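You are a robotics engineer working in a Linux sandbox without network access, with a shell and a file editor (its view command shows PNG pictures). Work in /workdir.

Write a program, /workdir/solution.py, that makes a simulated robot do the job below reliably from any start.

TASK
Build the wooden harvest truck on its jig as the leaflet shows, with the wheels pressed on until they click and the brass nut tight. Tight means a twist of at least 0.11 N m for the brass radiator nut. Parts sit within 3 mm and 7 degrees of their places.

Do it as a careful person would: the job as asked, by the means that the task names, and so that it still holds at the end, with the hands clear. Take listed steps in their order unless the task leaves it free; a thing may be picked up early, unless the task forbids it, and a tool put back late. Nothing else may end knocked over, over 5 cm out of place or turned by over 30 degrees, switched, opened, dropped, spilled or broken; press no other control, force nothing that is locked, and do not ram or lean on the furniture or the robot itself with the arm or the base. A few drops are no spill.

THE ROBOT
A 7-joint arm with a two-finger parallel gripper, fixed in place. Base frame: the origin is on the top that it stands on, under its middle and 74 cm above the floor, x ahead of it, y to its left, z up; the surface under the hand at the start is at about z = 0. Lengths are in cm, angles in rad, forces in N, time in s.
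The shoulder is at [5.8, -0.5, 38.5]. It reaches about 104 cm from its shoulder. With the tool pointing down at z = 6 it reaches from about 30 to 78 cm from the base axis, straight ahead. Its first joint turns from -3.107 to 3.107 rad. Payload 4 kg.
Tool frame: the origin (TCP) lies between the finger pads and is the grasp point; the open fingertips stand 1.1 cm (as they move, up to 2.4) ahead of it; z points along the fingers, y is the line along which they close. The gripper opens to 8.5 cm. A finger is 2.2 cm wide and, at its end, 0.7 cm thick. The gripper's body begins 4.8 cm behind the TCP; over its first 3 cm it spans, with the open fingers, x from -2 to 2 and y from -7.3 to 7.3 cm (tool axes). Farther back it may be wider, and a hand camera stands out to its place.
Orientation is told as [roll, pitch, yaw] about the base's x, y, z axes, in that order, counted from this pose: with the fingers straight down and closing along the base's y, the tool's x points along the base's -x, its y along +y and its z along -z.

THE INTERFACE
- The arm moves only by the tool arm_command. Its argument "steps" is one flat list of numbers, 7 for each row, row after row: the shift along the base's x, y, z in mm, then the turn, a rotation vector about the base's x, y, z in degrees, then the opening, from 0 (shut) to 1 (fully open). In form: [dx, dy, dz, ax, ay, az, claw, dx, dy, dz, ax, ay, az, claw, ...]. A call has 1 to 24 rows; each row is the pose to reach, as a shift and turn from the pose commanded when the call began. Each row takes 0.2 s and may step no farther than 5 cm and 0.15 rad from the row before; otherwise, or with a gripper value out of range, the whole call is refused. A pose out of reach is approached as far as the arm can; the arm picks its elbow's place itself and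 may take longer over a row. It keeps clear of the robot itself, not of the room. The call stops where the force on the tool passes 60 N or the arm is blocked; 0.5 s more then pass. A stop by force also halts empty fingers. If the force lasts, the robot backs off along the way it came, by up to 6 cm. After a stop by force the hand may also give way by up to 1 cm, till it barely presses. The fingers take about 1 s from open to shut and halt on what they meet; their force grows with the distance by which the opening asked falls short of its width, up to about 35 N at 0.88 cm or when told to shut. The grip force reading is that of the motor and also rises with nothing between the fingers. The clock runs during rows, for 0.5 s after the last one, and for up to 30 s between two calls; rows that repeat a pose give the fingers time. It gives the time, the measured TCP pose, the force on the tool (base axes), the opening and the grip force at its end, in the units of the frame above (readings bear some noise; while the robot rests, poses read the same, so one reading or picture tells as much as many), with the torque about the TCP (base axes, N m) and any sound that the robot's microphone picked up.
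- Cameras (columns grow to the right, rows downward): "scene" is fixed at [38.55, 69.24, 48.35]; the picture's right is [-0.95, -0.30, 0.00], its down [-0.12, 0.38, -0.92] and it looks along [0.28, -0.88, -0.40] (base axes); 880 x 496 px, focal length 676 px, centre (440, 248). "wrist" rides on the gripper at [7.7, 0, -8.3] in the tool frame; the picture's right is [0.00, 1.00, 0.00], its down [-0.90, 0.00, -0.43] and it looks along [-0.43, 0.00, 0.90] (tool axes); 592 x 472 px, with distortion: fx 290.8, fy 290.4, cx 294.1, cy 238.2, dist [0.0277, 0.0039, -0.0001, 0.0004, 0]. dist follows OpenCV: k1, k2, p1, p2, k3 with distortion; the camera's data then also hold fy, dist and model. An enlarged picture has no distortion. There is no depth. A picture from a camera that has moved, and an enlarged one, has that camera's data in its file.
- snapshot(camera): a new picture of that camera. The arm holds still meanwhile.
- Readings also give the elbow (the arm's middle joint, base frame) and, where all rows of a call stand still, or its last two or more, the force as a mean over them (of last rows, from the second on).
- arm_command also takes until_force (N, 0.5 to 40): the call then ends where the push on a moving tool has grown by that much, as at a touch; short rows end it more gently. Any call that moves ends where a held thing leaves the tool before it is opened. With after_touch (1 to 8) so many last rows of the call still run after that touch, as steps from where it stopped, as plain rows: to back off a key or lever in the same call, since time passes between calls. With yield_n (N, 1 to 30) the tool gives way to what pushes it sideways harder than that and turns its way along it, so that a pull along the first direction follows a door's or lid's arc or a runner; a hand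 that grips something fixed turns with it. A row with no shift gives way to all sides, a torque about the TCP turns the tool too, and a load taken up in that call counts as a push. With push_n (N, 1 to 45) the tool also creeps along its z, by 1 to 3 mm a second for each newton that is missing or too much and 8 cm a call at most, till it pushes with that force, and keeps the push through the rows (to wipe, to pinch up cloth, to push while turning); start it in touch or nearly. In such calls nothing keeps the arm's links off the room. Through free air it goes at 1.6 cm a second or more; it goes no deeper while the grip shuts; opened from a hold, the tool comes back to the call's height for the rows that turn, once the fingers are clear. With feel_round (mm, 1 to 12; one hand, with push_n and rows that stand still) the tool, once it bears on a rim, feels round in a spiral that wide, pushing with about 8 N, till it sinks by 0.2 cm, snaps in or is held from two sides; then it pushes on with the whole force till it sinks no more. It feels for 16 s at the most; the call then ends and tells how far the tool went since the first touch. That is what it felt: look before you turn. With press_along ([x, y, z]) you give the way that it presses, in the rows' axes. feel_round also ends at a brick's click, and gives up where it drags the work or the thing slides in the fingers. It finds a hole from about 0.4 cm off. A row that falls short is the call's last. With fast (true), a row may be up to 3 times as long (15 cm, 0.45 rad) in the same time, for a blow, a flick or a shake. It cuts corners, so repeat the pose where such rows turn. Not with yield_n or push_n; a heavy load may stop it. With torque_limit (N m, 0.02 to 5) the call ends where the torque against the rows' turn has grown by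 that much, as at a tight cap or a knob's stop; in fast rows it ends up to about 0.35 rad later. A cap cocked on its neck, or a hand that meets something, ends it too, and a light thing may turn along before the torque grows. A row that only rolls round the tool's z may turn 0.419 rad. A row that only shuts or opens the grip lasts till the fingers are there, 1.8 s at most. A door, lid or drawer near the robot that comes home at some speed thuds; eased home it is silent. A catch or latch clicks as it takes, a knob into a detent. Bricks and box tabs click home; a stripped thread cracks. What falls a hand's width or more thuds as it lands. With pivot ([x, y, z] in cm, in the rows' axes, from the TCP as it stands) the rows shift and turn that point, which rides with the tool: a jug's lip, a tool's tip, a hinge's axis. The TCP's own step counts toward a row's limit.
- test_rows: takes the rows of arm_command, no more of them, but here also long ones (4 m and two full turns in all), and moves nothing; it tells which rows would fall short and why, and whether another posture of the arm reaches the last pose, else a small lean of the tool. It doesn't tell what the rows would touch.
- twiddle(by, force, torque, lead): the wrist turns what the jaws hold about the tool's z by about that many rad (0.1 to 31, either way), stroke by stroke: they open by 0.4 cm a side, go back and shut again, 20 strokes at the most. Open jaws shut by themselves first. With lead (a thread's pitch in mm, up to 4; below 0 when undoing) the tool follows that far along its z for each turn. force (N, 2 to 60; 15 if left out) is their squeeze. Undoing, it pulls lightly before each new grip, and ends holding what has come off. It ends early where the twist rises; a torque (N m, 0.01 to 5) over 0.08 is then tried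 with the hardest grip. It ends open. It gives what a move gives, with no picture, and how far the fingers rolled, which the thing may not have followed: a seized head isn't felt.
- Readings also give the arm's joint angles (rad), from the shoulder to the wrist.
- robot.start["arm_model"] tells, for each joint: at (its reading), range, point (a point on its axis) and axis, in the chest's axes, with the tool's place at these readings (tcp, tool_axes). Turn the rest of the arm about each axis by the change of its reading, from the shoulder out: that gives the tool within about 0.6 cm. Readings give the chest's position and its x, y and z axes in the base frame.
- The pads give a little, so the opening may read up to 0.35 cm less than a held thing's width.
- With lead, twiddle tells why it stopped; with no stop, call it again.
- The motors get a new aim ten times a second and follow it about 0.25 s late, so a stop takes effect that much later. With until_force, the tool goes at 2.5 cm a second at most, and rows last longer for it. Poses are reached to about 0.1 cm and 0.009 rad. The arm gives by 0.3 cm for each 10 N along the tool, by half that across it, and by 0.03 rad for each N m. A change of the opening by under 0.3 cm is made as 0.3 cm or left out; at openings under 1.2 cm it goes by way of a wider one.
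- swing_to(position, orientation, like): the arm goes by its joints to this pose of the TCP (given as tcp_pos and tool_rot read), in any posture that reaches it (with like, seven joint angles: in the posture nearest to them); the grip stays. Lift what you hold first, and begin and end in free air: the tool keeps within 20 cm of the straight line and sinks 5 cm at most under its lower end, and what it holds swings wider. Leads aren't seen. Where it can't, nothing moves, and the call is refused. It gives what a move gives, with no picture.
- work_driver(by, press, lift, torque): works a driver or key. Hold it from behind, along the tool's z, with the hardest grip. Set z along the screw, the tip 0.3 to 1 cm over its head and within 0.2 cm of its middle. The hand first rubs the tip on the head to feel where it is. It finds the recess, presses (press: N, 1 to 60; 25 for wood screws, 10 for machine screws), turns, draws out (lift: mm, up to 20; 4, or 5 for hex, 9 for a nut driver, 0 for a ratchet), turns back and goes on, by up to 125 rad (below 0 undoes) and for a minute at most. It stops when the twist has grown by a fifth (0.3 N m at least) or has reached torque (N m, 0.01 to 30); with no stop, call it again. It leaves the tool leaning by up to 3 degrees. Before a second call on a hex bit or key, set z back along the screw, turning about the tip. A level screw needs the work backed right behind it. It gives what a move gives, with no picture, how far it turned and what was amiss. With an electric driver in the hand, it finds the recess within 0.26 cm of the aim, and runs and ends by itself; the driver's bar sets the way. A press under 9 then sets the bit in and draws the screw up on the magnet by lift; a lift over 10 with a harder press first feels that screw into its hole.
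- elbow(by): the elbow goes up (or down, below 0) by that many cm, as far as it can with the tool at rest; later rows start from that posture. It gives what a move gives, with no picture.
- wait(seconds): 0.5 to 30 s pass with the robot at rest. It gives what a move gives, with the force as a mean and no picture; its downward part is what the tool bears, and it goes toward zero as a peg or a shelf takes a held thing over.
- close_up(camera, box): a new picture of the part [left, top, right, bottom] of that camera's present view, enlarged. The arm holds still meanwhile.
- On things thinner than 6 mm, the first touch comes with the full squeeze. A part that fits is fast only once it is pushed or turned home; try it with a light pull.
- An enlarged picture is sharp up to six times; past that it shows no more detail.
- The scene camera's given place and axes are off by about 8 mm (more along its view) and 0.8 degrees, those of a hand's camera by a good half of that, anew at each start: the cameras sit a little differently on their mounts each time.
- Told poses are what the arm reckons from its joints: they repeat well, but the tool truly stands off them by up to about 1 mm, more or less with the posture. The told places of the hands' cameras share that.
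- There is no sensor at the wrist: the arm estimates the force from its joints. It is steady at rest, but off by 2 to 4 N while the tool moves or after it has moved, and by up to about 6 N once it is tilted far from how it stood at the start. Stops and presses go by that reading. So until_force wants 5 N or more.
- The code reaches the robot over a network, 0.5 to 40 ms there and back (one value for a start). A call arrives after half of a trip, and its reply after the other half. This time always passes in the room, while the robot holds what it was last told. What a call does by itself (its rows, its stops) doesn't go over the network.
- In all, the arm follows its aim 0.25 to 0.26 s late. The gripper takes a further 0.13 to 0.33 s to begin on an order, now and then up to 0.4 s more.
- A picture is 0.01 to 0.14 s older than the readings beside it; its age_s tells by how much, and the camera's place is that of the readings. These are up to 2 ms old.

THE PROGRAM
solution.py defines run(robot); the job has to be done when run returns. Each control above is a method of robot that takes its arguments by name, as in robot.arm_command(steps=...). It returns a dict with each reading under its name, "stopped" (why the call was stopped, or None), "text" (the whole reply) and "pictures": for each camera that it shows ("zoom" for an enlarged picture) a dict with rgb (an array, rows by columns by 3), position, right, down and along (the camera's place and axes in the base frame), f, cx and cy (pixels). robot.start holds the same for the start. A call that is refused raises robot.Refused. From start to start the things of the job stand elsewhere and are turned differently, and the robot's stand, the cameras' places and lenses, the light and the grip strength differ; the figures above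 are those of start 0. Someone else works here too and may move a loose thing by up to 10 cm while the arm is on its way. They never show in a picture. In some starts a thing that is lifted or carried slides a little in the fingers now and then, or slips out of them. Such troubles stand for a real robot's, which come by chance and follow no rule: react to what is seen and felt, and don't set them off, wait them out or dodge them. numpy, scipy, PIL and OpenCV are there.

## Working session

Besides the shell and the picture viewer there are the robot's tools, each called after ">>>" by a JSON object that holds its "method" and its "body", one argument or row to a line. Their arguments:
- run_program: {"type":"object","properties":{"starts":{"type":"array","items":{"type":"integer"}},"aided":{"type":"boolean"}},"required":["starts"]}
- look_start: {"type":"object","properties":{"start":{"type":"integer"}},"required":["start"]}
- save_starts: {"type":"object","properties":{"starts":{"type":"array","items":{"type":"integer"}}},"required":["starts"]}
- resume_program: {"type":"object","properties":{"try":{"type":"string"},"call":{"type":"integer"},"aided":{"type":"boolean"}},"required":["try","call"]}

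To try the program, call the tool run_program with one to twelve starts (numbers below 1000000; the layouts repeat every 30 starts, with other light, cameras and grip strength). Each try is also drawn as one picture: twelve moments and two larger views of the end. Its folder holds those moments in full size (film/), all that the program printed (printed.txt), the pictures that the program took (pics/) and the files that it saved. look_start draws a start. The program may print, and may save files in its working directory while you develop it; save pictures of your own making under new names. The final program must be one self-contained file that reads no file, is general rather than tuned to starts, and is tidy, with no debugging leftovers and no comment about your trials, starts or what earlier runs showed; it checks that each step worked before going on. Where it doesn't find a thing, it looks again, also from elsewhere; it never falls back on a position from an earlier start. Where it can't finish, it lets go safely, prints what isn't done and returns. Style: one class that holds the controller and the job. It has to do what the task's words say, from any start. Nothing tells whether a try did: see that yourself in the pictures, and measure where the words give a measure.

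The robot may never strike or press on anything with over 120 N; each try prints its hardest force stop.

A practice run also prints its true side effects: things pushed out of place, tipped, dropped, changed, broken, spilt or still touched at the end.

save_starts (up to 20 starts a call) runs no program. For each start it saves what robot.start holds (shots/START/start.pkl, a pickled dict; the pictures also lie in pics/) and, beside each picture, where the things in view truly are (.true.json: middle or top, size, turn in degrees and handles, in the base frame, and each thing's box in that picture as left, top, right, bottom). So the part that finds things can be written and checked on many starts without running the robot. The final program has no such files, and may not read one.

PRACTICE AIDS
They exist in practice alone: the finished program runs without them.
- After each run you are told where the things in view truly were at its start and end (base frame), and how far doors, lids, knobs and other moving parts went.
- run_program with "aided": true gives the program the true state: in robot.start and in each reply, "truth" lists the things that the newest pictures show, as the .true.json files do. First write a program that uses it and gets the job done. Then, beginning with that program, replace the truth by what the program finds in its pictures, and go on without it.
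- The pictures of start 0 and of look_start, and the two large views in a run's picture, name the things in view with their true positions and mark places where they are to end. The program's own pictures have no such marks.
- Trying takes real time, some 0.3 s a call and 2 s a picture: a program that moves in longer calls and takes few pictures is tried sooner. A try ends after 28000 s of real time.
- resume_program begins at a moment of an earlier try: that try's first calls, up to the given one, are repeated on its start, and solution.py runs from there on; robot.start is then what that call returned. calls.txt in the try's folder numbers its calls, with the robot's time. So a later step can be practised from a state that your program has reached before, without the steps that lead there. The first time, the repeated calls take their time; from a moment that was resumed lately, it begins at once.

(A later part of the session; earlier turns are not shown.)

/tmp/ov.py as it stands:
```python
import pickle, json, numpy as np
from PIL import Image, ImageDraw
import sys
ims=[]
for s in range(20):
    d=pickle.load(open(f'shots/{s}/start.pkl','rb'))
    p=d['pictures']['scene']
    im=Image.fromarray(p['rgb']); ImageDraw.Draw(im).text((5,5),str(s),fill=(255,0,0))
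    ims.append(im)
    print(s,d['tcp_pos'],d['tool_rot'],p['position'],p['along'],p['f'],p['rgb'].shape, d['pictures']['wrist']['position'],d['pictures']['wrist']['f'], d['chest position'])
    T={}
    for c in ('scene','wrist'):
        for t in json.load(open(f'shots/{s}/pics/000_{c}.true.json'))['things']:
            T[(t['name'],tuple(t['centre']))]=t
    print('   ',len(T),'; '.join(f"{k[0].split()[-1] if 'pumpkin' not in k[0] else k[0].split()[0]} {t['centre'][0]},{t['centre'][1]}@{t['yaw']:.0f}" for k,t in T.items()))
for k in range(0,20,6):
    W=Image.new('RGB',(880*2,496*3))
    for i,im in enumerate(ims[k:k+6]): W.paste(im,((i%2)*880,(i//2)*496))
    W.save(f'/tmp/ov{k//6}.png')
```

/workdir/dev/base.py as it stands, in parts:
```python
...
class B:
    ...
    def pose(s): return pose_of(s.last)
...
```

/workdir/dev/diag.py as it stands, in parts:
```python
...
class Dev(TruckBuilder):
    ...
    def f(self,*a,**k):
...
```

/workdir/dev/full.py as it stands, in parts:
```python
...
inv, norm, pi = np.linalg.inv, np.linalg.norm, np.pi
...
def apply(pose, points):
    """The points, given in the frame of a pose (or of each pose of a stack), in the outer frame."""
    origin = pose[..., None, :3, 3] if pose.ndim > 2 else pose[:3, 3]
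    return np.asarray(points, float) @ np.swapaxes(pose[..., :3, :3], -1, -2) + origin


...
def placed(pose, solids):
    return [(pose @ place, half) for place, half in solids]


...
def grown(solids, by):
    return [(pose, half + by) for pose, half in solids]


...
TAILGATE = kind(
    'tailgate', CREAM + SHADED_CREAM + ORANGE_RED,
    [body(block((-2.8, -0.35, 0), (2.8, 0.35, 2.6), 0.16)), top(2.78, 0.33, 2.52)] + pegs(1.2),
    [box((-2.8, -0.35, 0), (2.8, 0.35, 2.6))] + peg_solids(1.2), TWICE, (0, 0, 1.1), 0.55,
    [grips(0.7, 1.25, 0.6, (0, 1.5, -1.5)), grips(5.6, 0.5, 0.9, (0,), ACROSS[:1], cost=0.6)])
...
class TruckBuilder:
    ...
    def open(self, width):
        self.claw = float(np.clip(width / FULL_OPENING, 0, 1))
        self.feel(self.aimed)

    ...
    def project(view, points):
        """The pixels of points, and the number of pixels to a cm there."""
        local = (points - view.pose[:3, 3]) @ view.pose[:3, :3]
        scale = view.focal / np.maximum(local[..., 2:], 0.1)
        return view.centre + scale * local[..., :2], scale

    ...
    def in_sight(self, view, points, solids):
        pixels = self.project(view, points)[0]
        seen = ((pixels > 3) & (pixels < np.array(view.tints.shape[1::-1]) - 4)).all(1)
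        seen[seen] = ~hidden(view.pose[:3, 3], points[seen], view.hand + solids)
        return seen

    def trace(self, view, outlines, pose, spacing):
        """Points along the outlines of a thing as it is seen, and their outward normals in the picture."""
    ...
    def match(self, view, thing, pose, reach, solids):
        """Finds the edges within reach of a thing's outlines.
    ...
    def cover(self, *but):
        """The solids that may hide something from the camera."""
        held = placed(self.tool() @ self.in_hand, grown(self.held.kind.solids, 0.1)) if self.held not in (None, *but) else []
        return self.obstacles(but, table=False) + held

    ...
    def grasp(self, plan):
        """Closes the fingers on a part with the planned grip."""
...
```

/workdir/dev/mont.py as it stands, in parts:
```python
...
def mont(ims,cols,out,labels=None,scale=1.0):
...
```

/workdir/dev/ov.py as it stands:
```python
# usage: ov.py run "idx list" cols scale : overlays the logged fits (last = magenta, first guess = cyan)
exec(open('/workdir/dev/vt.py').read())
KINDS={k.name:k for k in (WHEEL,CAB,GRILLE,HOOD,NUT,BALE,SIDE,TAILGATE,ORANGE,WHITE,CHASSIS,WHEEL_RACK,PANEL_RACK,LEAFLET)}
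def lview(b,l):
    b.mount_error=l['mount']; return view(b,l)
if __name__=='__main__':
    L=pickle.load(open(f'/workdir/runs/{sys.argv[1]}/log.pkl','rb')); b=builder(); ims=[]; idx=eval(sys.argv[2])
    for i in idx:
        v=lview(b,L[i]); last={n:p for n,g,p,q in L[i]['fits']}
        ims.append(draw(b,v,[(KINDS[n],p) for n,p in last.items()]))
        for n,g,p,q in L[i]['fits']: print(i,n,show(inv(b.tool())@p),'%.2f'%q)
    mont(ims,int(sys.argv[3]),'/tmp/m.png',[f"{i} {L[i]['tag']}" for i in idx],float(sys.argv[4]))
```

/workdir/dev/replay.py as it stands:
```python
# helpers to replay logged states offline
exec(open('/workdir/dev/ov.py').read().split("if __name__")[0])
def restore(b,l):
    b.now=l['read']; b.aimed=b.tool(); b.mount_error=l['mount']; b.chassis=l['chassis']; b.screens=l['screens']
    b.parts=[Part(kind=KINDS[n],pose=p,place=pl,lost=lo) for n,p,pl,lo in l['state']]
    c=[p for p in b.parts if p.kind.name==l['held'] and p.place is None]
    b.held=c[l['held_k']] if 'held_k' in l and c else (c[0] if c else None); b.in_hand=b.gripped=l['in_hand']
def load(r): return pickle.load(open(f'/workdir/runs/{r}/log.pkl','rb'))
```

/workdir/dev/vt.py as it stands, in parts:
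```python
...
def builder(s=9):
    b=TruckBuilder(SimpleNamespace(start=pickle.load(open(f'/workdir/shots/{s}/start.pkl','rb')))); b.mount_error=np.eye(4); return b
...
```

>>> {"method": "run_program", "body": {
  "starts": [5,12,11,15,16,18,19,0,1,6],
  "aided": true
}}

```text
start 5: the program ran to its end; ended at 1059 s after 497 calls; force stops 0; side effects: none; picture: runs/031_start5/film.png
truly, at the start (base frame, cm): teal truck hood middle [60.8, -29.2, 1.7], turned -7.0 degrees; teal truck cab middle [74.3, -31.2, 3.3], turned 140.0 degrees; slatted truck side middle [40.9, 10.9, 2.7], turned 142.0 degrees; slatted truck side middle [38.5, 7.9, 2.7], turned 142.0 degrees; cream truck tailgate middle [43.2, 13.9, 2.6], turned -128.0 degrees; silver truck grille middle [45.5, 16.9, 2.9], turned -128.0 degrees; little hay bale middle [58.8, 8.9, 0.8], turned -82.0 degrees; orange wooden pumpkin middle [35.5, -8.7, 2.0], turned 41.0 degrees; white wooden pumpkin middle [32.3, 4.4, 2.0], turned 167.0 degrees; wooden truck wheel middle [83.6, -12.6, 3.3], turned 138.0 degrees; wooden truck wheel middle [80.9, -15.5, 3.3], turned 138.0 degrees; wooden truck wheel middle [78.3, -18.5, 3.3], turned 138.0 degrees; wooden truck wheel middle [75.6, -21.5, 3.3], turned 138.0 degrees; brass radiator nut middle [48.5, -10.9, 0.9], turned 115.0 degrees; truck leaflet middle [34.5, -32.0, 13.3], turned 131.0 degrees; wooden truck chassis middle [57.3, -10.7, 5.6], turned 135.0 degrees
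truly, at the end (base frame, cm): teal truck hood middle [62.4, -15.7, 5.9], turned 135.0 degrees; teal truck cab middle [58.0, -11.3, 7.5], turned 136.0 degrees; slatted truck side middle [51.0, -7.9, 5.1], turned 135.0 degrees; slatted truck side middle [54.5, -4.5, 5.1], turned 136.0 degrees; cream truck tailgate middle [49.4, -2.8, 5.0], turned -45.0 degrees; silver truck grille middle [65.1, -18.3, 5.3], turned 136.0 degrees; little hay bale middle [52.7, -6.2, 5.0], turned 136.0 degrees; orange wooden pumpkin middle [54.2, -7.6, 7.8], turned -168.0 degrees; white wooden pumpkin middle [51.3, -4.8, 7.8], turned 94.0 degrees; wooden truck wheel middle [55.3, -2.9, 3.5], turned -44.0 degrees; wooden truck wheel middle [65.4, -12.8, 3.5], turned 136.0 degrees; wooden truck wheel middle [49.5, -8.8, 3.5], turned -44.0 degrees; wooden truck wheel middle [59.6, -18.7, 3.5], turned -44.0 degrees; brass radiator nut middle [63.2, -16.5, 8.5], turned -97.0 degrees; wooden truck chassis middle [57.3, -10.7, 5.6], turned 136.0 degrees; rail holder middle [42.0, 12.5, 0.9], turned 142.0 degrees
hood: the hood is not where it was
bale: the held thing left the tool; the commanded pose is now the measured one
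The truck is built.

start 12: the program ran to its end; ended at 985 s after 489 calls; force stops 0; side effects: none; picture: runs/031_start12/film.png
truly, at the start (base frame, cm): teal truck hood middle [39.7, -6.6, 1.7], turned -51.0 degrees; teal truck cab middle [27.7, -3.8, 3.3], turned 12.0 degrees; slatted truck side middle [72.6, 38.7, 2.7], turned 43.0 degrees; slatted truck side middle [70.0, 41.5, 2.7], turned 43.0 degrees; cream truck tailgate middle [75.2, 35.9, 2.6], turned 133.0 degrees; silver truck grille middle [77.7, 33.1, 2.9], turned 133.0 degrees; little hay bale middle [49.7, 28.5, 0.8], turned -65.0 degrees; orange wooden pumpkin middle [81.7, 53.0, 2.0], turned 121.0 degrees; white wooden pumpkin middle [54.2, 44.6, 2.0], turned -163.0 degrees; wooden truck wheel middle [37.8, 4.0, 3.3], turned 47.0 degrees; wooden truck wheel middle [34.9, 6.7, 3.3], turned 47.0 degrees; wooden truck wheel middle [32.0, 9.5, 3.3], turned 47.0 degrees; wooden truck wheel middle [29.1, 12.2, 3.3], turned 47.0 degrees; brass radiator nut middle [42.0, 23.1, 0.9], turned -145.0 degrees; wooden truck chassis middle [53.0, 20.4, 5.6], turned 45.0 degrees; truck leaflet middle [26.1, 31.4, 13.3], turned 46.0 degrees
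truly, at the end (base frame, cm): teal truck hood middle [47.9, 15.4, 5.9], turned 44.0 degrees; teal truck cab middle [52.3, 19.8, 7.5], turned 45.0 degrees; slatted truck side middle [59.2, 23.2, 5.1], turned 45.0 degrees; slatted truck side middle [55.8, 26.7, 5.1], turned 45.0 degrees; cream truck tailgate middle [60.9, 28.3, 5.0], turned -135.0 degrees; silver truck grille middle [45.2, 12.8, 5.3], turned 45.0 degrees; little hay bale middle [57.5, 25.0, 5.0], turned 45.0 degrees; orange wooden pumpkin middle [56.0, 23.5, 7.8], turned 155.0 degrees; white wooden pumpkin middle [58.9, 26.4, 7.8], turned -177.0 degrees; wooden truck wheel middle [44.9, 18.2, 3.5], turned -135.0 degrees; wooden truck wheel middle [54.9, 28.3, 3.5], turned -135.0 degrees; wooden truck wheel middle [50.7, 12.4, 3.5], turned 45.0 degrees; wooden truck wheel middle [60.8, 22.4, 3.5], turned 45.0 degrees; brass radiator nut middle [47.1, 14.6, 8.4], turned 101.0 degrees; wooden truck chassis middle [52.9, 20.5, 5.6], turned 45.0 degrees; rail holder middle [73.9, 37.3, 0.9], turned 43.0 degrees
wheel: the bale is not where it was
The truck is built.

start 11: the program ran to its end; ended at 876 s after 435 calls; force stops 0; side effects: none; picture: runs/031_start11/film.png
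truly, at the start (base frame, cm): teal truck hood middle [27.0, -39.8, 1.7], turned 51.0 degrees; teal truck cab middle [10.4, -32.5, 3.3], turned -31.0 degrees; slatted truck side middle [73.7, -32.7, 2.7], turned -8.0 degrees; slatted truck side middle [74.2, -29.0, 2.7], turned -8.0 degrees; cream truck tailgate middle [73.1, -36.5, 2.6], turned 82.0 degrees; silver truck grille middle [72.6, -40.3, 2.9], turned 82.0 degrees; little hay bale middle [39.8, -39.2, 0.8], turned -116.0 degrees; orange wooden pumpkin middle [35.1, -15.5, 2.0], turned -41.0 degrees; white wooden pumpkin middle [93.4, -13.5, 2.0], turned 175.0 degrees; wooden truck wheel middle [24.7, -28.2, 3.3], turned 7.0 degrees; wooden truck wheel middle [24.3, -24.2, 3.3], turned 7.0 degrees; wooden truck wheel middle [23.8, -20.2, 3.3], turned 7.0 degrees; wooden truck wheel middle [23.4, -16.2, 3.3], turned 7.0 degrees; brass radiator nut middle [58.7, -44.7, 0.9], turned 164.0 degrees; truck leaflet middle [44.4, 4.1, 13.3], turned -13.0 degrees
truly, at the end (base frame, cm): teal truck hood middle [39.8, -27.9, 5.9], turned 0.0 degrees; teal truck cab middle [46.0, -28.0, 7.5], turned 0.0 degrees; slatted truck side middle [53.3, -30.5, 5.1], turned -1.0 degrees; slatted truck side middle [53.3, -25.6, 5.1], turned 0.0 degrees; cream truck tailgate middle [58.1, -28.1, 5.0], turned -1.0 degrees; silver truck grille middle [36.0, -27.9, 5.3], turned 0.0 degrees; little hay bale middle [53.3, -28.0, 5.0], turned 180.0 degrees; orange wooden pumpkin middle [51.3, -28.0, 7.8], turned 154.0 degrees; white wooden pumpkin middle [55.3, -28.0, 7.8], turned -169.0 degrees; wooden truck wheel middle [39.6, -23.8, 3.5], turned 179.0 degrees; wooden truck wheel middle [53.8, -23.9, 3.5], turned 179.0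 degrees; wooden truck wheel middle [39.6, -32.0, 3.5], turned -1.0 degrees; wooden truck wheel middle [53.8, -32.2, 3.5], turned -1.0 degrees; brass radiator nut middle [38.6, -27.9, 8.5], turned -7.0 degrees; wooden truck chassis middle [46.9, -28.0, 5.6], turned -1.0 degrees; rail holder middle [73.4, -34.6, 0.9], turned -8.0 degrees
The truck is built.

start 15: the program ran to its end; ended at 984 s after 476 calls; force stops 0; side effects: none; picture: runs/031_start15/film.png
truly, at the start (base frame, cm): teal truck hood middle [46.0, -4.4, 1.7], turned -90.0 degrees; teal truck cab middle [31.7, -15.8, 3.3], turned 58.0 degrees; slatted truck side middle [61.2, 36.5, 2.7], turned 48.0 degrees; slatted truck side middle [58.4, 39.1, 2.7], turned 48.0 degrees; cream truck tailgate middle [64.0, 34.0, 2.6], turned 138.0 degrees; silver truck grille middle [66.8, 31.4, 2.9], turned 138.0 degrees; little hay bale middle [74.1, 25.5, 0.8], turned 164.0 degrees; orange wooden pumpkin middle [85.7, 32.4, 2.0], turned -91.0 degrees; white wooden pumpkin middle [75.3, 47.8, 2.0], turned 121.0 degrees; wooden truck wheel middle [37.1, -1.5, 3.3], turned 46.0 degrees; wooden truck wheel middle [34.2, 1.3, 3.3], turned 46.0 degrees; wooden truck wheel middle [31.4, 4.0, 3.3], turned 46.0 degrees; wooden truck wheel middle [28.5, 6.8, 3.3], turned 46.0 degrees; brass radiator nut middle [14.6, 17.9, 0.9], turned 131.0 degrees; wheel holder middle [32.7, 2.6, 0.7], turned 46.0 degrees
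truly, at the end (base frame, cm): teal truck hood middle [44.3, 12.0, 5.9], turned 44.0 degrees; teal truck cab middle [48.8, 16.3, 7.5], turned 45.0 degrees; slatted truck side middle [52.3, 23.2, 5.1], turned 44.0 degrees; slatted truck side middle [55.7, 19.6, 5.1], turned 45.0 degrees; cream truck tailgate middle [57.4, 24.7, 5.0], turned -135.0 degrees; silver truck grille middle [41.6, 9.3, 5.3], turned 44.0 degrees; little hay bale middle [54.0, 21.4, 5.0], turned -136.0 degrees; orange wooden pumpkin middle [52.6, 20.0, 7.8], turned 139.0 degrees; white wooden pumpkin middle [55.4, 22.7, 7.8], turned 171.0 degrees; wooden truck wheel middle [41.3, 14.8, 3.5], turned -136.0 degrees; wooden truck wheel middle [51.5, 24.7, 3.5], turned -136.0 degrees; wooden truck wheel middle [47.1, 8.8, 3.5], turned 44.0 degrees; wooden truck wheel middle [57.2, 18.8, 3.5], turned 44.0 degrees; brass radiator nut middle [43.5, 11.1, 8.4], turned 75.0 degrees; wooden truck chassis middle [49.4, 16.9, 5.6], turned 44.0 degrees; rail holder middle [62.6, 35.3, 0.9], turned 48.0 degrees
hood: the held thing left the tool; the commanded pose is now the measured one
The truck is built.

start 16: the program ran to its end; ended at 866 s after 438 calls; force stops 0; side effects: none; picture: runs/031_start16/film.png
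truly, at the start (base frame, cm): teal truck hood middle [69.4, -45.2, 1.7], turned 93.0 degrees; teal truck cab middle [76.3, -35.7, 3.3], turned 138.0 degrees; slatted truck side middle [40.1, 13.5, 2.7], turned 132.0 degrees; slatted truck side middle [37.3, 10.9, 2.7], turned 132.0 degrees; cream truck tailgate middle [43.0, 16.0, 2.6], turned -138.0 degrees; silver truck grille middle [45.8, 18.6, 2.9], turned -138.0 degrees; little hay bale middle [58.8, -27.9, 0.8], turned 42.0 degrees; orange wooden pumpkin middle [30.1, 19.2, 2.0], turned -85.0 degrees; white wooden pumpkin middle [46.9, -16.2, 2.0], turned 151.0 degrees; wooden truck wheel middle [78.8, -17.8, 3.3], turned 133.0 degrees; wooden truck wheel middle [75.8, -20.5, 3.3], turned 133.0 degrees; wooden truck wheel middle [72.9, -23.3, 3.3], turned 133.0 degrees; wooden truck wheel middle [70.0, -26.0, 3.3], turned 133.0 degrees; brass radiator nut middle [77.8, -28.3, 0.9], turned -47.0 degrees; truck leaflet middle [36.4, -35.7, 13.3], turned 136.0 degrees
truly, at the end (base frame, cm): teal truck hood middle [62.3, -15.7, 5.9], turned 135.0 degrees; teal truck cab middle [57.9, -11.3, 7.5], turned 134.0 degrees; slatted truck side middle [51.1, -7.8, 5.1], turned 135.0 degrees; slatted truck side middle [54.6, -4.4, 5.1], turned 135.0 degrees; cream truck tailgate middle [49.5, -2.7, 5.0], turned 135.0 degrees; silver truck grille middle [65.0, -18.4, 5.3], turned 135.0 degrees; little hay bale middle [52.8, -6.1, 5.0], turned -46.0 degrees; orange wooden pumpkin middle [54.2, -7.6, 7.8], turned 7.0 degrees; white wooden pumpkin middle [51.4, -4.7, 7.8], turned 11.0 degrees; wooden truck wheel middle [55.4, -2.9, 3.5], turned -45.0 degrees; wooden truck wheel middle [65.4, -13.0, 3.5], turned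 135.0 degrees; wooden truck wheel middle [49.5, -8.7, 3.5], turned 135.0 degrees; wooden truck wheel middle [59.5, -18.8, 3.5], turned -45.0 degrees; brass radiator nut middle [63.1, -16.6, 8.5], turned -99.0 degrees; wooden truck chassis middle [57.3, -10.7, 5.6], turned 135.0 degrees; rail holder middle [41.5, 14.8, 0.9], turned 132.0 degrees
The truck is built.

start 18: the program ran to its end; ended at 905 s after 456 calls; force stops 0; side effects: none; picture: runs/031_start18/film.png
truly, at the start (base frame, cm): teal truck hood middle [91.6, 9.5, 1.7], turned 77.0 degrees; teal truck cab middle [85.8, 28.5, 3.3], turned 154.0 degrees; slatted truck side middle [28.2, 23.9, 2.7], turned 176.0 degrees; slatted truck side middle [27.9, 20.1, 2.7], turned 176.0 degrees; cream truck tailgate middle [28.4, 27.7, 2.6], turned -94.0 degrees; silver truck grille middle [28.6, 31.5, 2.9], turned -94.0 degrees; little hay bale middle [46.3, 6.9, 0.8], turned 42.0 degrees; orange wooden pumpkin middle [56.9, 4.3, 2.0], turned -175.0 degrees; white wooden pumpkin middle [19.4, 1.8, 2.0], turned 14.0 degrees; wooden truck wheel middle [75.9, 13.8, 3.3], turned -156.0 degrees; wooden truck wheel middle [77.5, 10.2, 3.3], turned -156.0 degrees; wooden truck wheel middle [79.1, 6.5, 3.3], turned -156.0 degrees; wooden truck wheel middle [80.7, 2.8, 3.3], turned -156.0 degrees; brass radiator nut middle [48.2, 29.9, 0.9], turned -138.0 degrees; truck leaflet middle [48.4, -11.8, 13.3], turned -179.0 degrees
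truly, at the end (base frame, cm): teal truck hood middle [60.3, 18.0, 5.9], turned 180.0 degrees; teal truck cab middle [54.0, 18.0, 7.5], turned 180.0 degrees; slatted truck side middle [46.8, 15.5, 5.1], turned 0.0 degrees; slatted truck side middle [46.8, 20.4, 5.1], turned 180.0 degrees; cream truck tailgate middle [42.0, 18.0, 5.0], turned -180.0 degrees; silver truck grille middle [64.1, 18.0, 5.3], turned 180.0 degrees; little hay bale middle [46.8, 18.0, 5.0], turned -180.0 degrees; orange wooden pumpkin middle [48.7, 18.0, 7.8], turned -143.0 degrees; white wooden pumpkin middle [44.7, 18.0, 7.8], turned 149.0 degrees; wooden truck wheel middle [60.4, 13.8, 3.5], turned 0.0 degrees; wooden truck wheel middle [46.2, 13.8, 3.5], turned 0.0 degrees; wooden truck wheel middle [60.4, 22.1, 3.5], turned 180.0 degrees; wooden truck wheel middle [46.2, 22.1, 3.5], turned 0.0 degrees; brass radiator nut middle [61.4, 17.9, 8.4], turned -166.0 degrees; wooden truck chassis middle [53.1, 18.0, 5.6], turned 180.0 degrees; rail holder middle [28.3, 25.8, 0.9], turned 176.0 degrees
The truck is built.

start 19: the program ran to its end; ended at 952 s after 471 calls; force stops 0; side effects: none; picture: runs/031_start19/film.png
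truly, at the start (base frame, cm): teal truck hood middle [44.6, 4.8, 1.7], turned -68.0 degrees; teal truck cab middle [37.6, -5.2, 3.3], turned 39.0 degrees; slatted truck side middle [62.1, 45.1, 2.7], turned 38.0 degrees; slatted truck side middle [59.8, 48.1, 2.7], turned 38.0 degrees; cream truck tailgate middle [64.5, 42.1, 2.6], turned 128.0 degrees; silver truck grille middle [66.8, 39.1, 2.9], turned 128.0 degrees; little hay bale middle [63.0, 18.5, 0.8], turned 85.0 degrees; orange wooden pumpkin middle [45.2, 35.0, 2.0], turned 12.0 degrees; white wooden pumpkin middle [69.4, 53.8, 2.0], turned 109.0 degrees; wooden truck wheel middle [28.3, 7.7, 3.3], turned 23.0 degrees; wooden truck wheel middle [26.7, 11.3, 3.3], turned 23.0 degrees; wooden truck wheel middle [25.2, 15.0, 3.3], turned 23.0 degrees; wooden truck wheel middle [23.7, 18.7, 3.3], turned 23.0 degrees; brass radiator nut middle [72.4, 27.7, 0.9], turned 160.0 degrees; wooden truck chassis middle [49.4, 24.0, 5.6], turned 45.0 degrees
truly, at the end (base frame, cm): teal truck hood middle [44.4, 19.0, 5.9], turned 44.0 degrees; teal truck cab middle [48.8, 23.3, 7.5], turned 44.0 degrees; slatted truck side middle [52.3, 30.2, 5.1], turned 44.0 degrees; slatted truck side middle [55.7, 26.7, 5.1], turned 44.0 degrees; cream truck tailgate middle [57.4, 31.8, 5.0], turned 44.0 degrees; silver truck grille middle [41.6, 16.4, 5.3], turned 44.0 degrees; little hay bale middle [54.0, 28.4, 5.0], turned -135.0 degrees; orange wooden pumpkin middle [52.5, 27.0, 7.8], turned 11.0 degrees; white wooden pumpkin middle [55.5, 29.9, 7.8], turned -43.0 degrees; wooden truck wheel middle [57.2, 25.9, 3.5], turned 44.0 degrees; wooden truck wheel middle [47.1, 15.9, 3.5], turned 44.0 degrees; wooden truck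 wheel middle [51.5, 31.8, 3.5], turned -136.0 degrees; wooden truck wheel middle [41.3, 21.8, 3.5], turned 44.0 degrees; brass radiator nut middle [43.5, 18.2, 8.5], turned 109.0 degrees; wooden truck chassis middle [49.4, 24.0, 5.6], turned 44.0 degrees; rail holder middle [63.3, 43.5, 0.9], turned 38.0 degrees
tailgate: the held thing left the tool; the commanded pose is now the measured one
The truck is built.

start 0: the program ran to its end; ended at 879 s after 431 calls; force stops 0; side effects: none; picture: runs/031_start0/film.png
truly, at the start (base frame, cm): teal truck hood middle [74.6, -35.8, 1.7], turned -54.0 degrees; teal truck cab middle [92.5, -26.4, 3.3], turned 152.0 degrees; slatted truck side middle [44.6, 9.5, 2.7], turned 132.0 degrees; slatted truck side middle [41.8, 7.0, 2.7], turned 132.0 degrees; cream truck tailgate middle [47.4, 12.1, 2.6], turned -138.0 degrees; silver truck grille middle [50.2, 14.6, 2.9], turned -138.0 degrees; little hay bale middle [84.6, -18.0, 0.8], turned -61.0 degrees; orange wooden pumpkin middle [60.6, 0.7, 2.0], turned 62.0 degrees; white wooden pumpkin middle [26.8, 4.3, 2.0], turned 65.0 degrees; wooden truck wheel middle [73.5, -21.8, 3.3], turned 136.0 degrees; wooden truck wheel middle [70.8, -24.7, 3.3], turned 136.0 degrees; wooden truck wheel middle [68.0, -27.6, 3.3], turned 136.0 degrees; wooden truck wheel middle [65.2, -30.5, 3.3], turned 136.0 degrees; brass radiator nut middle [49.6, -21.4, 0.9], turned -34.0 degrees; truck leaflet middle [39.4, -38.8, 13.3], turned 152.0 degrees; wooden truck chassis middle [57.3, -10.7, 5.6], turned 135.0 degrees
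truly, at the end (base frame, cm): teal truck hood middle [62.4, -15.7, 5.9], turned 135.0 degrees; teal truck cab middle [58.0, -11.3, 7.5], turned 135.0 degrees; slatted truck side middle [51.1, -7.9, 5.1], turned 135.0 degrees; slatted truck side middle [54.5, -4.4, 5.1], turned 135.0 degrees; cream truck tailgate middle [49.5, -2.8, 5.0], turned 135.0 degrees; silver truck grille middle [65.0, -18.4, 5.3], turned 135.0 degrees; little hay bale middle [52.8, -6.2, 5.0], turned -45.0 degrees; orange wooden pumpkin middle [54.2, -7.6, 7.8], turned -46.0 degrees; white wooden pumpkin middle [51.4, -4.8, 7.8], turned 172.0 degrees; wooden truck wheel middle [55.4, -2.9, 3.5], turned -45.0 degrees; wooden truck wheel middle [59.6, -18.8, 3.5], turned 135.0 degrees; wooden truck wheel middle [65.4, -12.9, 3.5], turned -45.0 degrees; wooden truck wheel middle [49.5, -8.7, 3.5], turned 135.0 degrees; brass radiator nut middle [63.2, -16.6, 8.4], turned -71.0 degrees; wooden truck chassis middle [57.3, -10.7, 5.6], turned 135.0 degrees; rail holder middle [46.0, 10.8, 0.9], turned 132.0 degrees
bale: the bale is not where it was
The truck is built.

start 1: the program ran to its end; ended at 826 s after 419 calls; force stops 0; side effects: none; picture: runs/031_start1/film.png
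truly, at the start (base frame, cm): teal truck hood middle [76.8, -34.9, 1.7], turned -42.0 degrees; teal truck cab middle [72.8, -23.2, 3.3], turned 113.0 degrees; slatted truck side middle [38.0, 15.8, 2.7], turned 137.0 degrees; slatted truck side middle [35.4, 13.1, 2.7], turned 137.0 degrees; cream truck tailgate middle [40.6, 18.6, 2.6], turned -133.0 degrees; silver truck grille middle [43.2, 21.4, 2.9], turned -133.0 degrees; little hay bale middle [64.6, -0.1, 0.8], turned 24.0 degrees; orange wooden pumpkin middle [33.5, 28.4, 2.0], turned 70.0 degrees; white wooden pumpkin middle [54.2, 9.6, 2.0], turned 127.0 degrees; wooden truck wheel middle [71.7, -9.1, 3.3], turned 141.0 degrees; wooden truck wheel middle [69.2, -12.3, 3.3], turned 141.0 degrees; wooden truck wheel middle [66.7, -15.4, 3.3], turned 141.0 degrees; wooden truck wheel middle [64.2, -18.5, 3.3], turned 141.0 degrees; brass radiator nut middle [45.4, -9.9, 0.9], turned -65.0 degrees; truck leaflet middle [31.8, -29.5, 13.3], turned 126.0 degrees
truly, at the end (base frame, cm): teal truck hood middle [55.2, -8.7, 5.9], turned 134.0 degrees; teal truck cab middle [50.9, -4.2, 7.5], turned 134.0 degrees; slatted truck side middle [44.0, -0.7, 5.1], turned 134.0 degrees; slatted truck side middle [47.6, 2.7, 5.1], turned 134.0 degrees; cream truck tailgate middle [42.5, 4.4, 5.0], turned -46.0 degrees; silver truck grille middle [57.9, -11.4, 5.3], turned 134.0 degrees; little hay bale middle [45.8, 1.1, 5.0], turned 134.0 degrees; orange wooden pumpkin middle [47.2, -0.5, 7.8], turned -110.0 degrees; white wooden pumpkin middle [44.5, 2.5, 7.8], turned -103.0 degrees; wooden truck wheel middle [42.5, -1.5, 3.5], turned -46.0 degrees; wooden truck wheel middle [52.4, -11.7, 3.5], turned -46.0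 degrees; wooden truck wheel middle [58.3, -6.0, 3.5], turned 134.0 degrees; wooden truck wheel middle [48.4, 4.2, 3.5], turned -46.0 degrees; brass radiator nut middle [56.0, -9.6, 8.5], turned -86.0 degrees; wooden truck chassis middle [50.3, -3.6, 5.6], turned 134.0 degrees; rail holder middle [39.3, 17.2, 0.9], turned 137.0 degrees
The truck is built.

start 6: the program ran to its end; ended at 886 s after 464 calls; force stops 0; side effects: none; picture: runs/031_start6/film.png
truly, at the start (base frame, cm): teal truck hood middle [31.8, 13.6, 1.7], turned -156.0 degrees; teal truck cab middle [18.0, -5.7, 3.3], turned 49.0 degrees; slatted truck side middle [64.6, 23.7, 2.7], turned 67.0 degrees; slatted truck side middle [61.1, 25.2, 2.7], turned 67.0 degrees; cream truck tailgate middle [68.1, 22.2, 2.6], turned 157.0 degrees; silver truck grille middle [71.6, 20.7, 2.9], turned 157.0 degrees; little hay bale middle [38.4, 20.7, 0.8], turned -77.0 degrees; orange wooden pumpkin middle [43.7, 32.3, 2.0], turned 177.0 degrees; white wooden pumpkin middle [84.6, 35.3, 2.0], turned 176.0 degrees; wooden truck wheel middle [37.2, -7.1, 3.3], turned 37.0 degrees; wooden truck wheel middle [34.7, -4.0, 3.3], turned 37.0 degrees; wooden truck wheel middle [32.3, -0.8, 3.3], turned 37.0 degrees; wooden truck wheel middle [29.9, 2.4, 3.3], turned 37.0 degrees; brass radiator nut middle [53.4, 4.2, 0.9], turned -28.0 degrees; truck leaflet middle [25.0, 33.3, 13.3], turned 50.0 degrees; wooden truck chassis middle [45.9, 13.4, 5.6], turned 45.0 degrees
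truly, at the end (base frame, cm): teal truck hood middle [40.8, 8.4, 5.9], turned 45.0 degrees; teal truck cab middle [45.2, 12.7, 7.5], turned 44.0 degrees; slatted truck side middle [48.8, 19.6, 5.1], turned 45.0 degrees; slatted truck side middle [52.2, 16.1, 5.1], turned 44.0 degrees; cream truck tailgate middle [53.9, 21.2, 5.0], turned 44.0 degrees; silver truck grille middle [38.1, 5.7, 5.3], turned 44.0 degrees; little hay bale middle [50.5, 17.9, 5.0], turned -135.0 degrees; orange wooden pumpkin middle [49.1, 16.4, 7.8], turned 147.0 degrees; white wooden pumpkin middle [51.9, 19.3, 7.8], turned 24.0 degrees; wooden truck wheel middle [37.8, 11.2, 3.5], turned 44.0 degrees; wooden truck wheel middle [48.0, 21.2, 3.5], turned -136.0 degrees; wooden truck wheel middle [43.6, 5.3, 3.5], turned 44.0 degrees; wooden truck wheel middle [53.7, 15.2, 3.5], turned 44.0 degrees; brass radiator nut middle [40.0, 7.6, 8.4], turned -126.0 degrees; wooden truck chassis middle [45.9, 13.4, 5.6], turned 44.0 degrees; rail holder middle [66.4, 22.9, 0.9], turned 67.0 degrees
orange pumpkin: the orange pumpkin is not where it was
The truck is built.
```

```bash
cd /workdir; ls runs/031_start5/film
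```

```text
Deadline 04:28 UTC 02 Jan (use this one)
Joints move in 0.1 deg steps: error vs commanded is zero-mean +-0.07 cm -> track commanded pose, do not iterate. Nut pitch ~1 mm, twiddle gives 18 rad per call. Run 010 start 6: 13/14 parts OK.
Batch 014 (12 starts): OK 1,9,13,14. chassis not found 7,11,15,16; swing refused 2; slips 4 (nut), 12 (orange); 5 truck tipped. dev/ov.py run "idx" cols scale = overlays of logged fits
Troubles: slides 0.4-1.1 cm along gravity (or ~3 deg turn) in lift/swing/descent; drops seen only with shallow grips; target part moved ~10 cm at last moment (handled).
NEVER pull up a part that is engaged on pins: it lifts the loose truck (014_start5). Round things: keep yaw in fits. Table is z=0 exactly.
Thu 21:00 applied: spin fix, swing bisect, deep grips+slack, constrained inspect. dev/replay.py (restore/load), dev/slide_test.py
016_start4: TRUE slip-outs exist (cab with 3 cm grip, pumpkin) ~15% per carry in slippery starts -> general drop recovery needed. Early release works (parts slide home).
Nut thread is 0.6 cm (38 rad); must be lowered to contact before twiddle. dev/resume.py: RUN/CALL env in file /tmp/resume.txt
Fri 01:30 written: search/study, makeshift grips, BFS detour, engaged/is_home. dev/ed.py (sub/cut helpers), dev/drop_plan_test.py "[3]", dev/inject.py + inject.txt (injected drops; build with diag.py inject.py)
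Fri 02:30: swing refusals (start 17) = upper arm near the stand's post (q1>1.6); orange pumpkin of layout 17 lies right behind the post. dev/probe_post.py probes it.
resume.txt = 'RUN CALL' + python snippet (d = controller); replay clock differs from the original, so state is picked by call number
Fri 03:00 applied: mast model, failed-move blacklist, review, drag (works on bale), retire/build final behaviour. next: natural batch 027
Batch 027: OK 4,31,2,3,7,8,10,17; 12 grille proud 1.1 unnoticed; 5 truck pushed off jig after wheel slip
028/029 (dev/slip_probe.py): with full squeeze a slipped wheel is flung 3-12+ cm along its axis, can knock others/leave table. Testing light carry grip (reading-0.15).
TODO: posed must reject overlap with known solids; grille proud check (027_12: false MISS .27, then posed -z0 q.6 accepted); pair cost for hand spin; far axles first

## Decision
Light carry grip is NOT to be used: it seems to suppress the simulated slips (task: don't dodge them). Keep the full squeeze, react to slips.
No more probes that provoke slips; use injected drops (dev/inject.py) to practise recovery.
00_0s.png
01_53s.png
02_76s.png
03_119s.png
04_150s.png
05_221s.png
06_282s.png
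07_398s.png
08_506s.png
09_796s.png
10_934s.png
11_1059s.png
```

View /workdir/runs/031_start5/film.png

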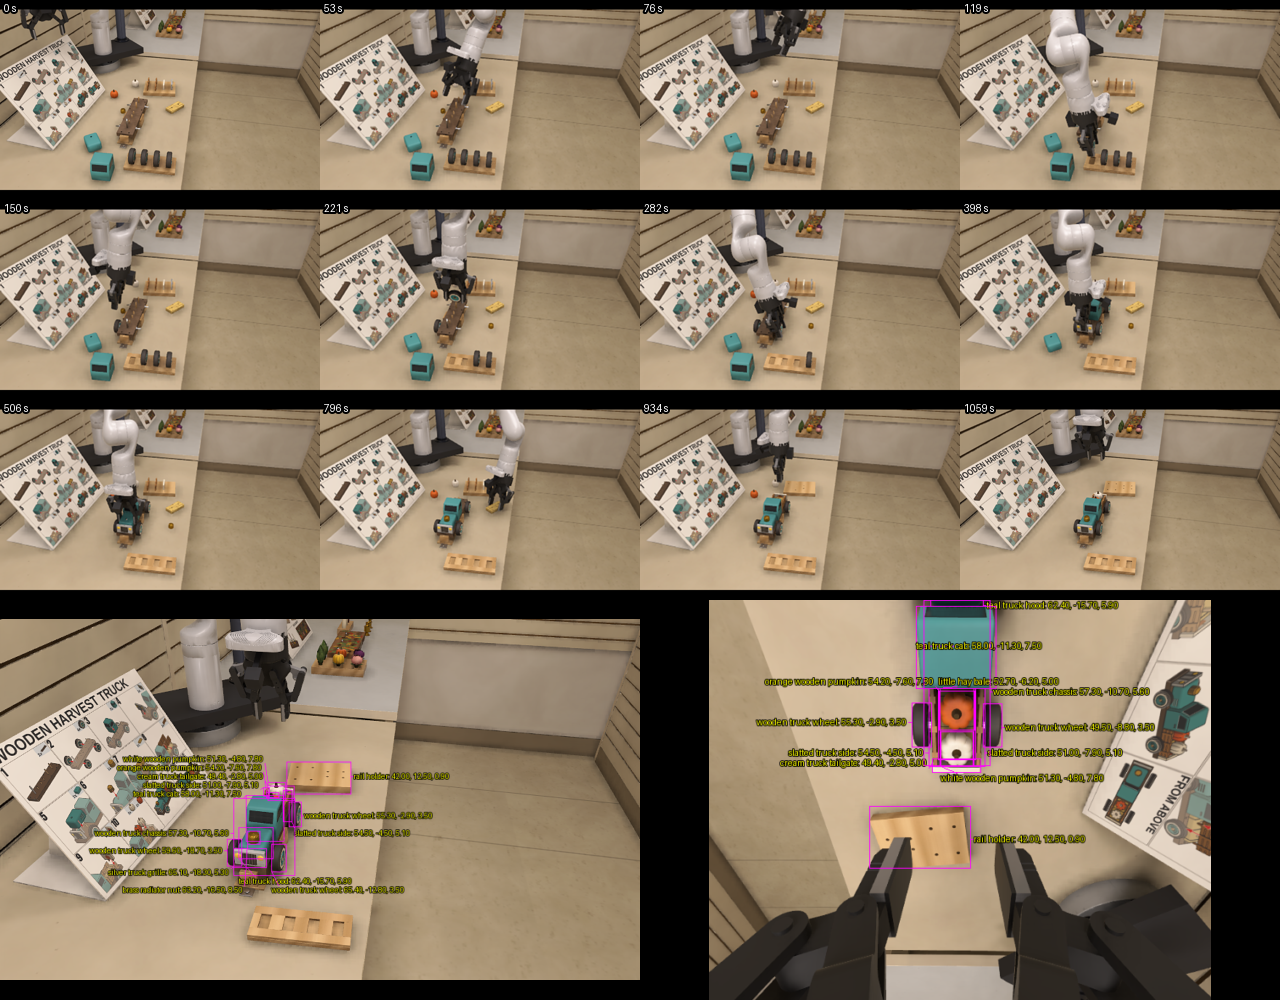

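```bash
cd /workdir
cp -r dev/src dev/src_v5; cat > dev/odd.sh <<'E'
# usage: odd.sh BATCH : unusual events of each run
for r in /workdir/runs/$1_start*; do echo "== ${r##*/} $(grep -c 'put_down' $r/diag.txt) put-downs, $(grep END $r/diag.txt | cut -d' ' -f4-6)"
grep "SETBACK in [a-z_]* \|posed\|MISS.*False\|UNSEEN\|planned\|review\|drag \|thud\|falls short\|cost [0-9][0-9]\.\|grasp.*cost [6-9]" $r/diag.txt | sed "s/array(//g; s/)//g; s/; the commanded pos[a-z ]*//; s/('at', \[[^]]*\], //; s/spot \[[^]]*\]//; s/  */ /g" | cut -c1-${2:-130} | head -${3:-14}; done
E
bash dev/odd.sh 031
```

```text
== 031_start0 0 put-downs, real 829 s
[268 596] SETBACK in grasp the bale is not where it was at [83.76, -16.62, 4.95] op 4.88
[283 637] posed 90 4 views bale 'on truck', [-30.09, -9.58, -3.41], '+z0' q 0.98 8s
== 031_start1 0 put-downs, real 790 s
== 031_start11 1 put-downs, real 860 s
[43 83] planned wheel True 11s
== 031_start12 2 put-downs, real 928 s
[43 77] planned wheel True 11s
[78 136] SETBACK in grasp the bale is not where it was at [49.62, 28.54, 4.96] op 4.91
[94 172] posed 33 4 views bale 'on truck', [10.1 , 9.76, -3.38], '+z1' q 0.99 13s
[252 415] MISS grille [0.12 0.1 0.26] False
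[265 448] posed 83 4 views grille 'on truck', [-10.85, 0.07, 1.61], '+z0' q 0.93 14s
== 031_start15 1 put-downs, real 937 s
[222 368] inspect 72 hood [0. 0. 0.] [0. 0. 0.] UNSEEN
[223 370] SETBACK in insert the held thing left the tool[46.0, -4.4, 6.31] op 0.0
[238 399] posed 76 4 views hood 'on truck', [-17.33, -12.52, -2.48], '+z1' q 1.00 13s
[363 799] MISS side [0.02 0.03 0.43] False
[376 827] posed 119 4 views side 'on truck', [6.44, 2.48, 1.46], '+z1' q 0.68 23s
== 031_start16 1 put-downs, real 834 s
== 031_start18 2 put-downs, real 868 s
== 031_start19 1 put-downs, real 921 s
[43 93] planned wheel True 10s
[355 730] SETBACK in insert the held thing left the tool[62.25, 37.51, 12.01] op 0.0
[370 763] posed 120 4 views tailgate 'on truck', [18.12, -0.95, -2.03], '-y5' q 0.75 24s
[370 763] planned tailgate True 13s
[370 763] grasp tailgate cost 9.7 w 2.6 tilt 31 from -y5 to -x0
== 031_start5 1 put-downs, real 972 s
[236 419] SETBACK in grasp the hood is not where it was at [60.72, -29.2, 5.82] op 5.93
[251 456] posed 79 4 views hood 'on truck', [-7.22, 12.56, -2.5 ], '+z1' q 1.00 13s
[319 737] inspect 99 bale [0. 0. 0.] [0. 0. 0.] UNSEEN
[320 739] SETBACK in insert the held thing left the tool[58.44, 11.15, 5.43] op 0.0
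[335 774] posed 103 4 views bale 'on truck', [ 13.01, -14.88, -3.38], '+z1' q 0.99 20s
[433 934] MISS tailgate [0.05 0.04 0.26] False
[446 968] posed 143 4 views tailgate 'on truck', [11.18, -0.03, 1.35], '+z1' q 0.96 17s
== 031_start6 1 put-downs, real 858 s
[46 85] planned wheel True 15s
[397 760] SETBACK in grasp the orange pumpkin is not where it was at [43.58, 32.28, 5.47] op 4.67
[413 790] posed 133 4 views orange pumpkin 'on truck', [ 6.16, 14.21, -2.65], '+z0' q 0.91 23s
```

```bash
cd /workdir; cat > /tmp/s.py <<'E'
exec(open('/workdir/dev/replay.py').read())
b=builder(); ims=[]
for run,idx in (('031_start15',[116,117,118,119]),('031_start19',[117,119])):
    L=load(run)
    for i in idx:
        v=lview(b,L[i]); restore(b,L[i]); n,g,p,q=[f for f in L[i]['fits'] if f[0] in('side','tailgate')][-1]; th=KINDS[n]
        im=v.rgb.copy(); sc=2.5; u=b.project(v,apply(p,th.middle))[0]; x0,y0=np.clip(u-(125,95),0,None).astype(int)
        im=cv2.resize(im[y0:y0+190,x0:x0+250],None,fx=sc,fy=sc,interpolation=cv2.INTER_CUBIC)
        P,N=b.trace(v,th.outlines,p,5); ok=b.in_sight(v,P,b.cover()+placed(p,grown(th.solids,-0.14)))
        m=b.match(v,th,p,0.06,b.cover()); G=apply(p,m.points)
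        for w in P[ok]:
            uu=(b.project(v,w)[0]-(x0,y0)+0.5)*sc; good=len(G) and norm(G-w,axis=1).min()<1e-4
            cv2.circle(im,(int(uu[0]),int(uu[1])),2,(0,255,0) if good else (255,0,0),-1)
        ims.append(cv2.copyMakeBorder(im,0,475-im.shape[0],0,625-im.shape[1],0))
mont(ims,2,'/tmp/m.png',['']*6,0.9)
E
python3 /tmp/s.py
```

```text
(no output)
```

View /tmp/m.png

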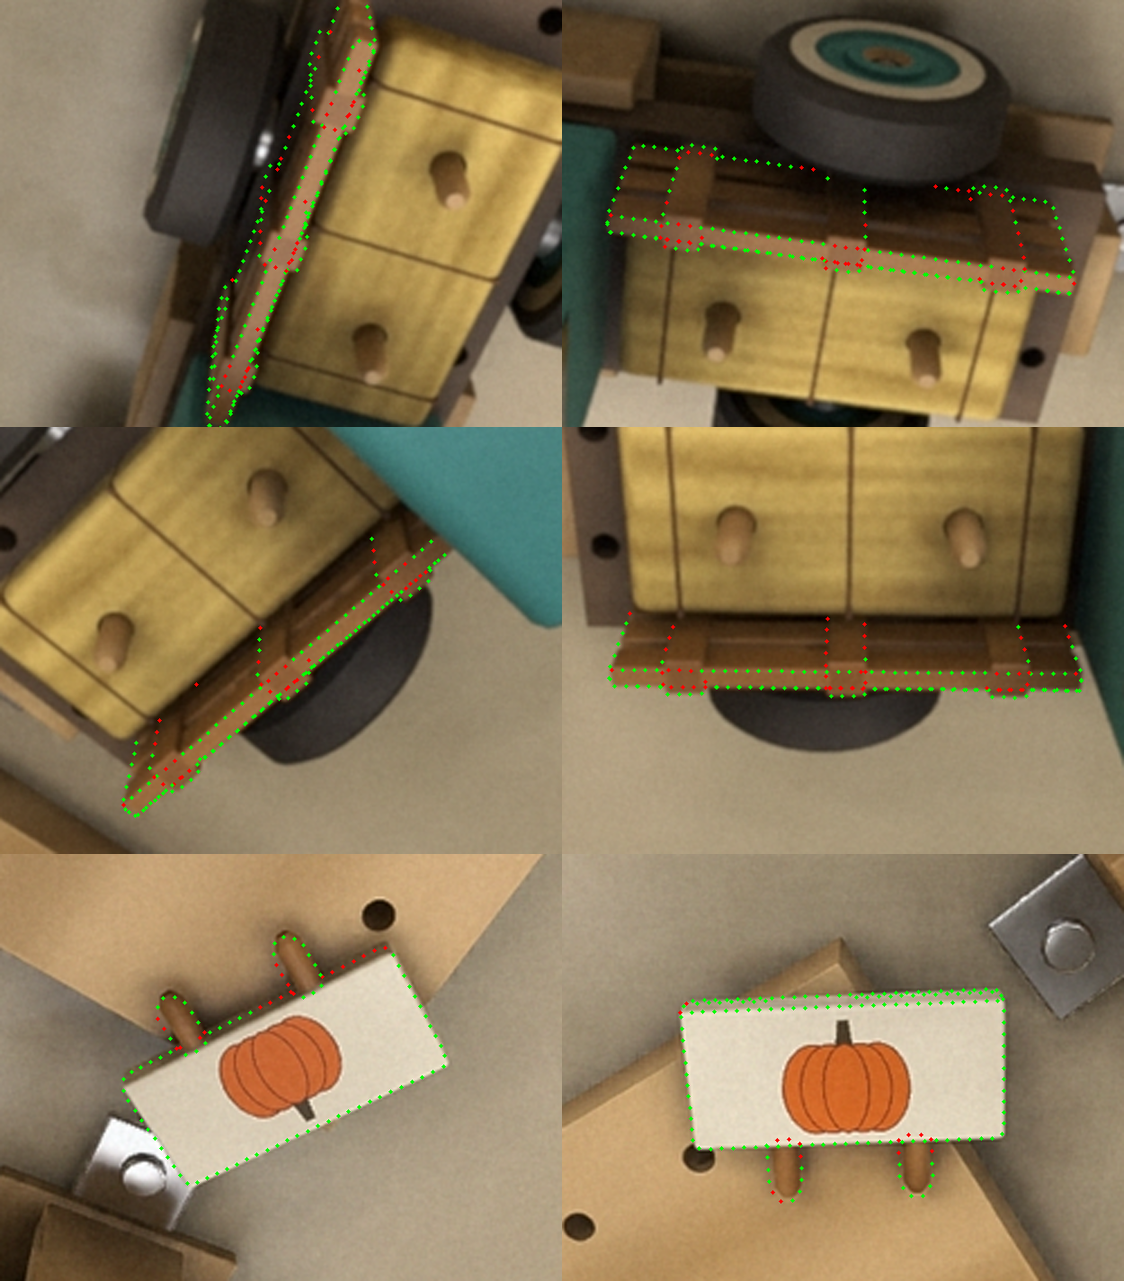

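```bash
cd /workdir; cat > /tmp/s.py <<'E'
exec(open('/workdir/dev/replay.py').read())
b=builder(); ims=[]; lab=[]
import glob
best={}
for run in ('031_start15','031_start19','031_start5','031_start0'):
    L=load(run)
    for i,l in enumerate(L):
        tg=[s for s in l['state'] if s[0]=='tailgate' and not s[3]]
        if not tg or l['held']=='tailgate' or tg[0][2] is not None or 'tailgate' in l['tag'] and 'grasp' not in l['tag']: continue
        if tg[0][1][2,3]>1.9 or tg[0][1][2,3]<1.7 or tg[0][1][2,2]<0.99: continue
        v=lview(b,l); restore(b,l); p=tg[0][1]; c=apply(p,TAILGATE.middle); e=v.pose[:3,3]-c
        s=p[:3,1]@e/norm(e); part=[q for q in b.parts if q.kind is TAILGATE][0]
        if not b.in_sight(v,c[None]+np.sign(s)*0.4*p[:3,1],b.cover(part))[0]: continue
        u,sc=b.project(v,c); w=abs(s)*sc[0]; key=(run,s>0)
        if w>best.get(key,(0,))[0]:
            r=int(sc[0]*4); im=cv2.copyMakeBorder(v.rgb,r,r,r,r,0)[int(u[1]):int(u[1])+2*r,int(u[0]):int(u[0])+2*r]
            best[key]=(w,cv2.resize(im,(280,280)))
mont([best[k][1] for k in sorted(best)],4,'/tmp/m.png',[f'{k[0][4:]} face {"+" if k[1] else "-"}' for k in sorted(best)],1)
E
python3 /tmp/s.py
```

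```text
(no output)
```

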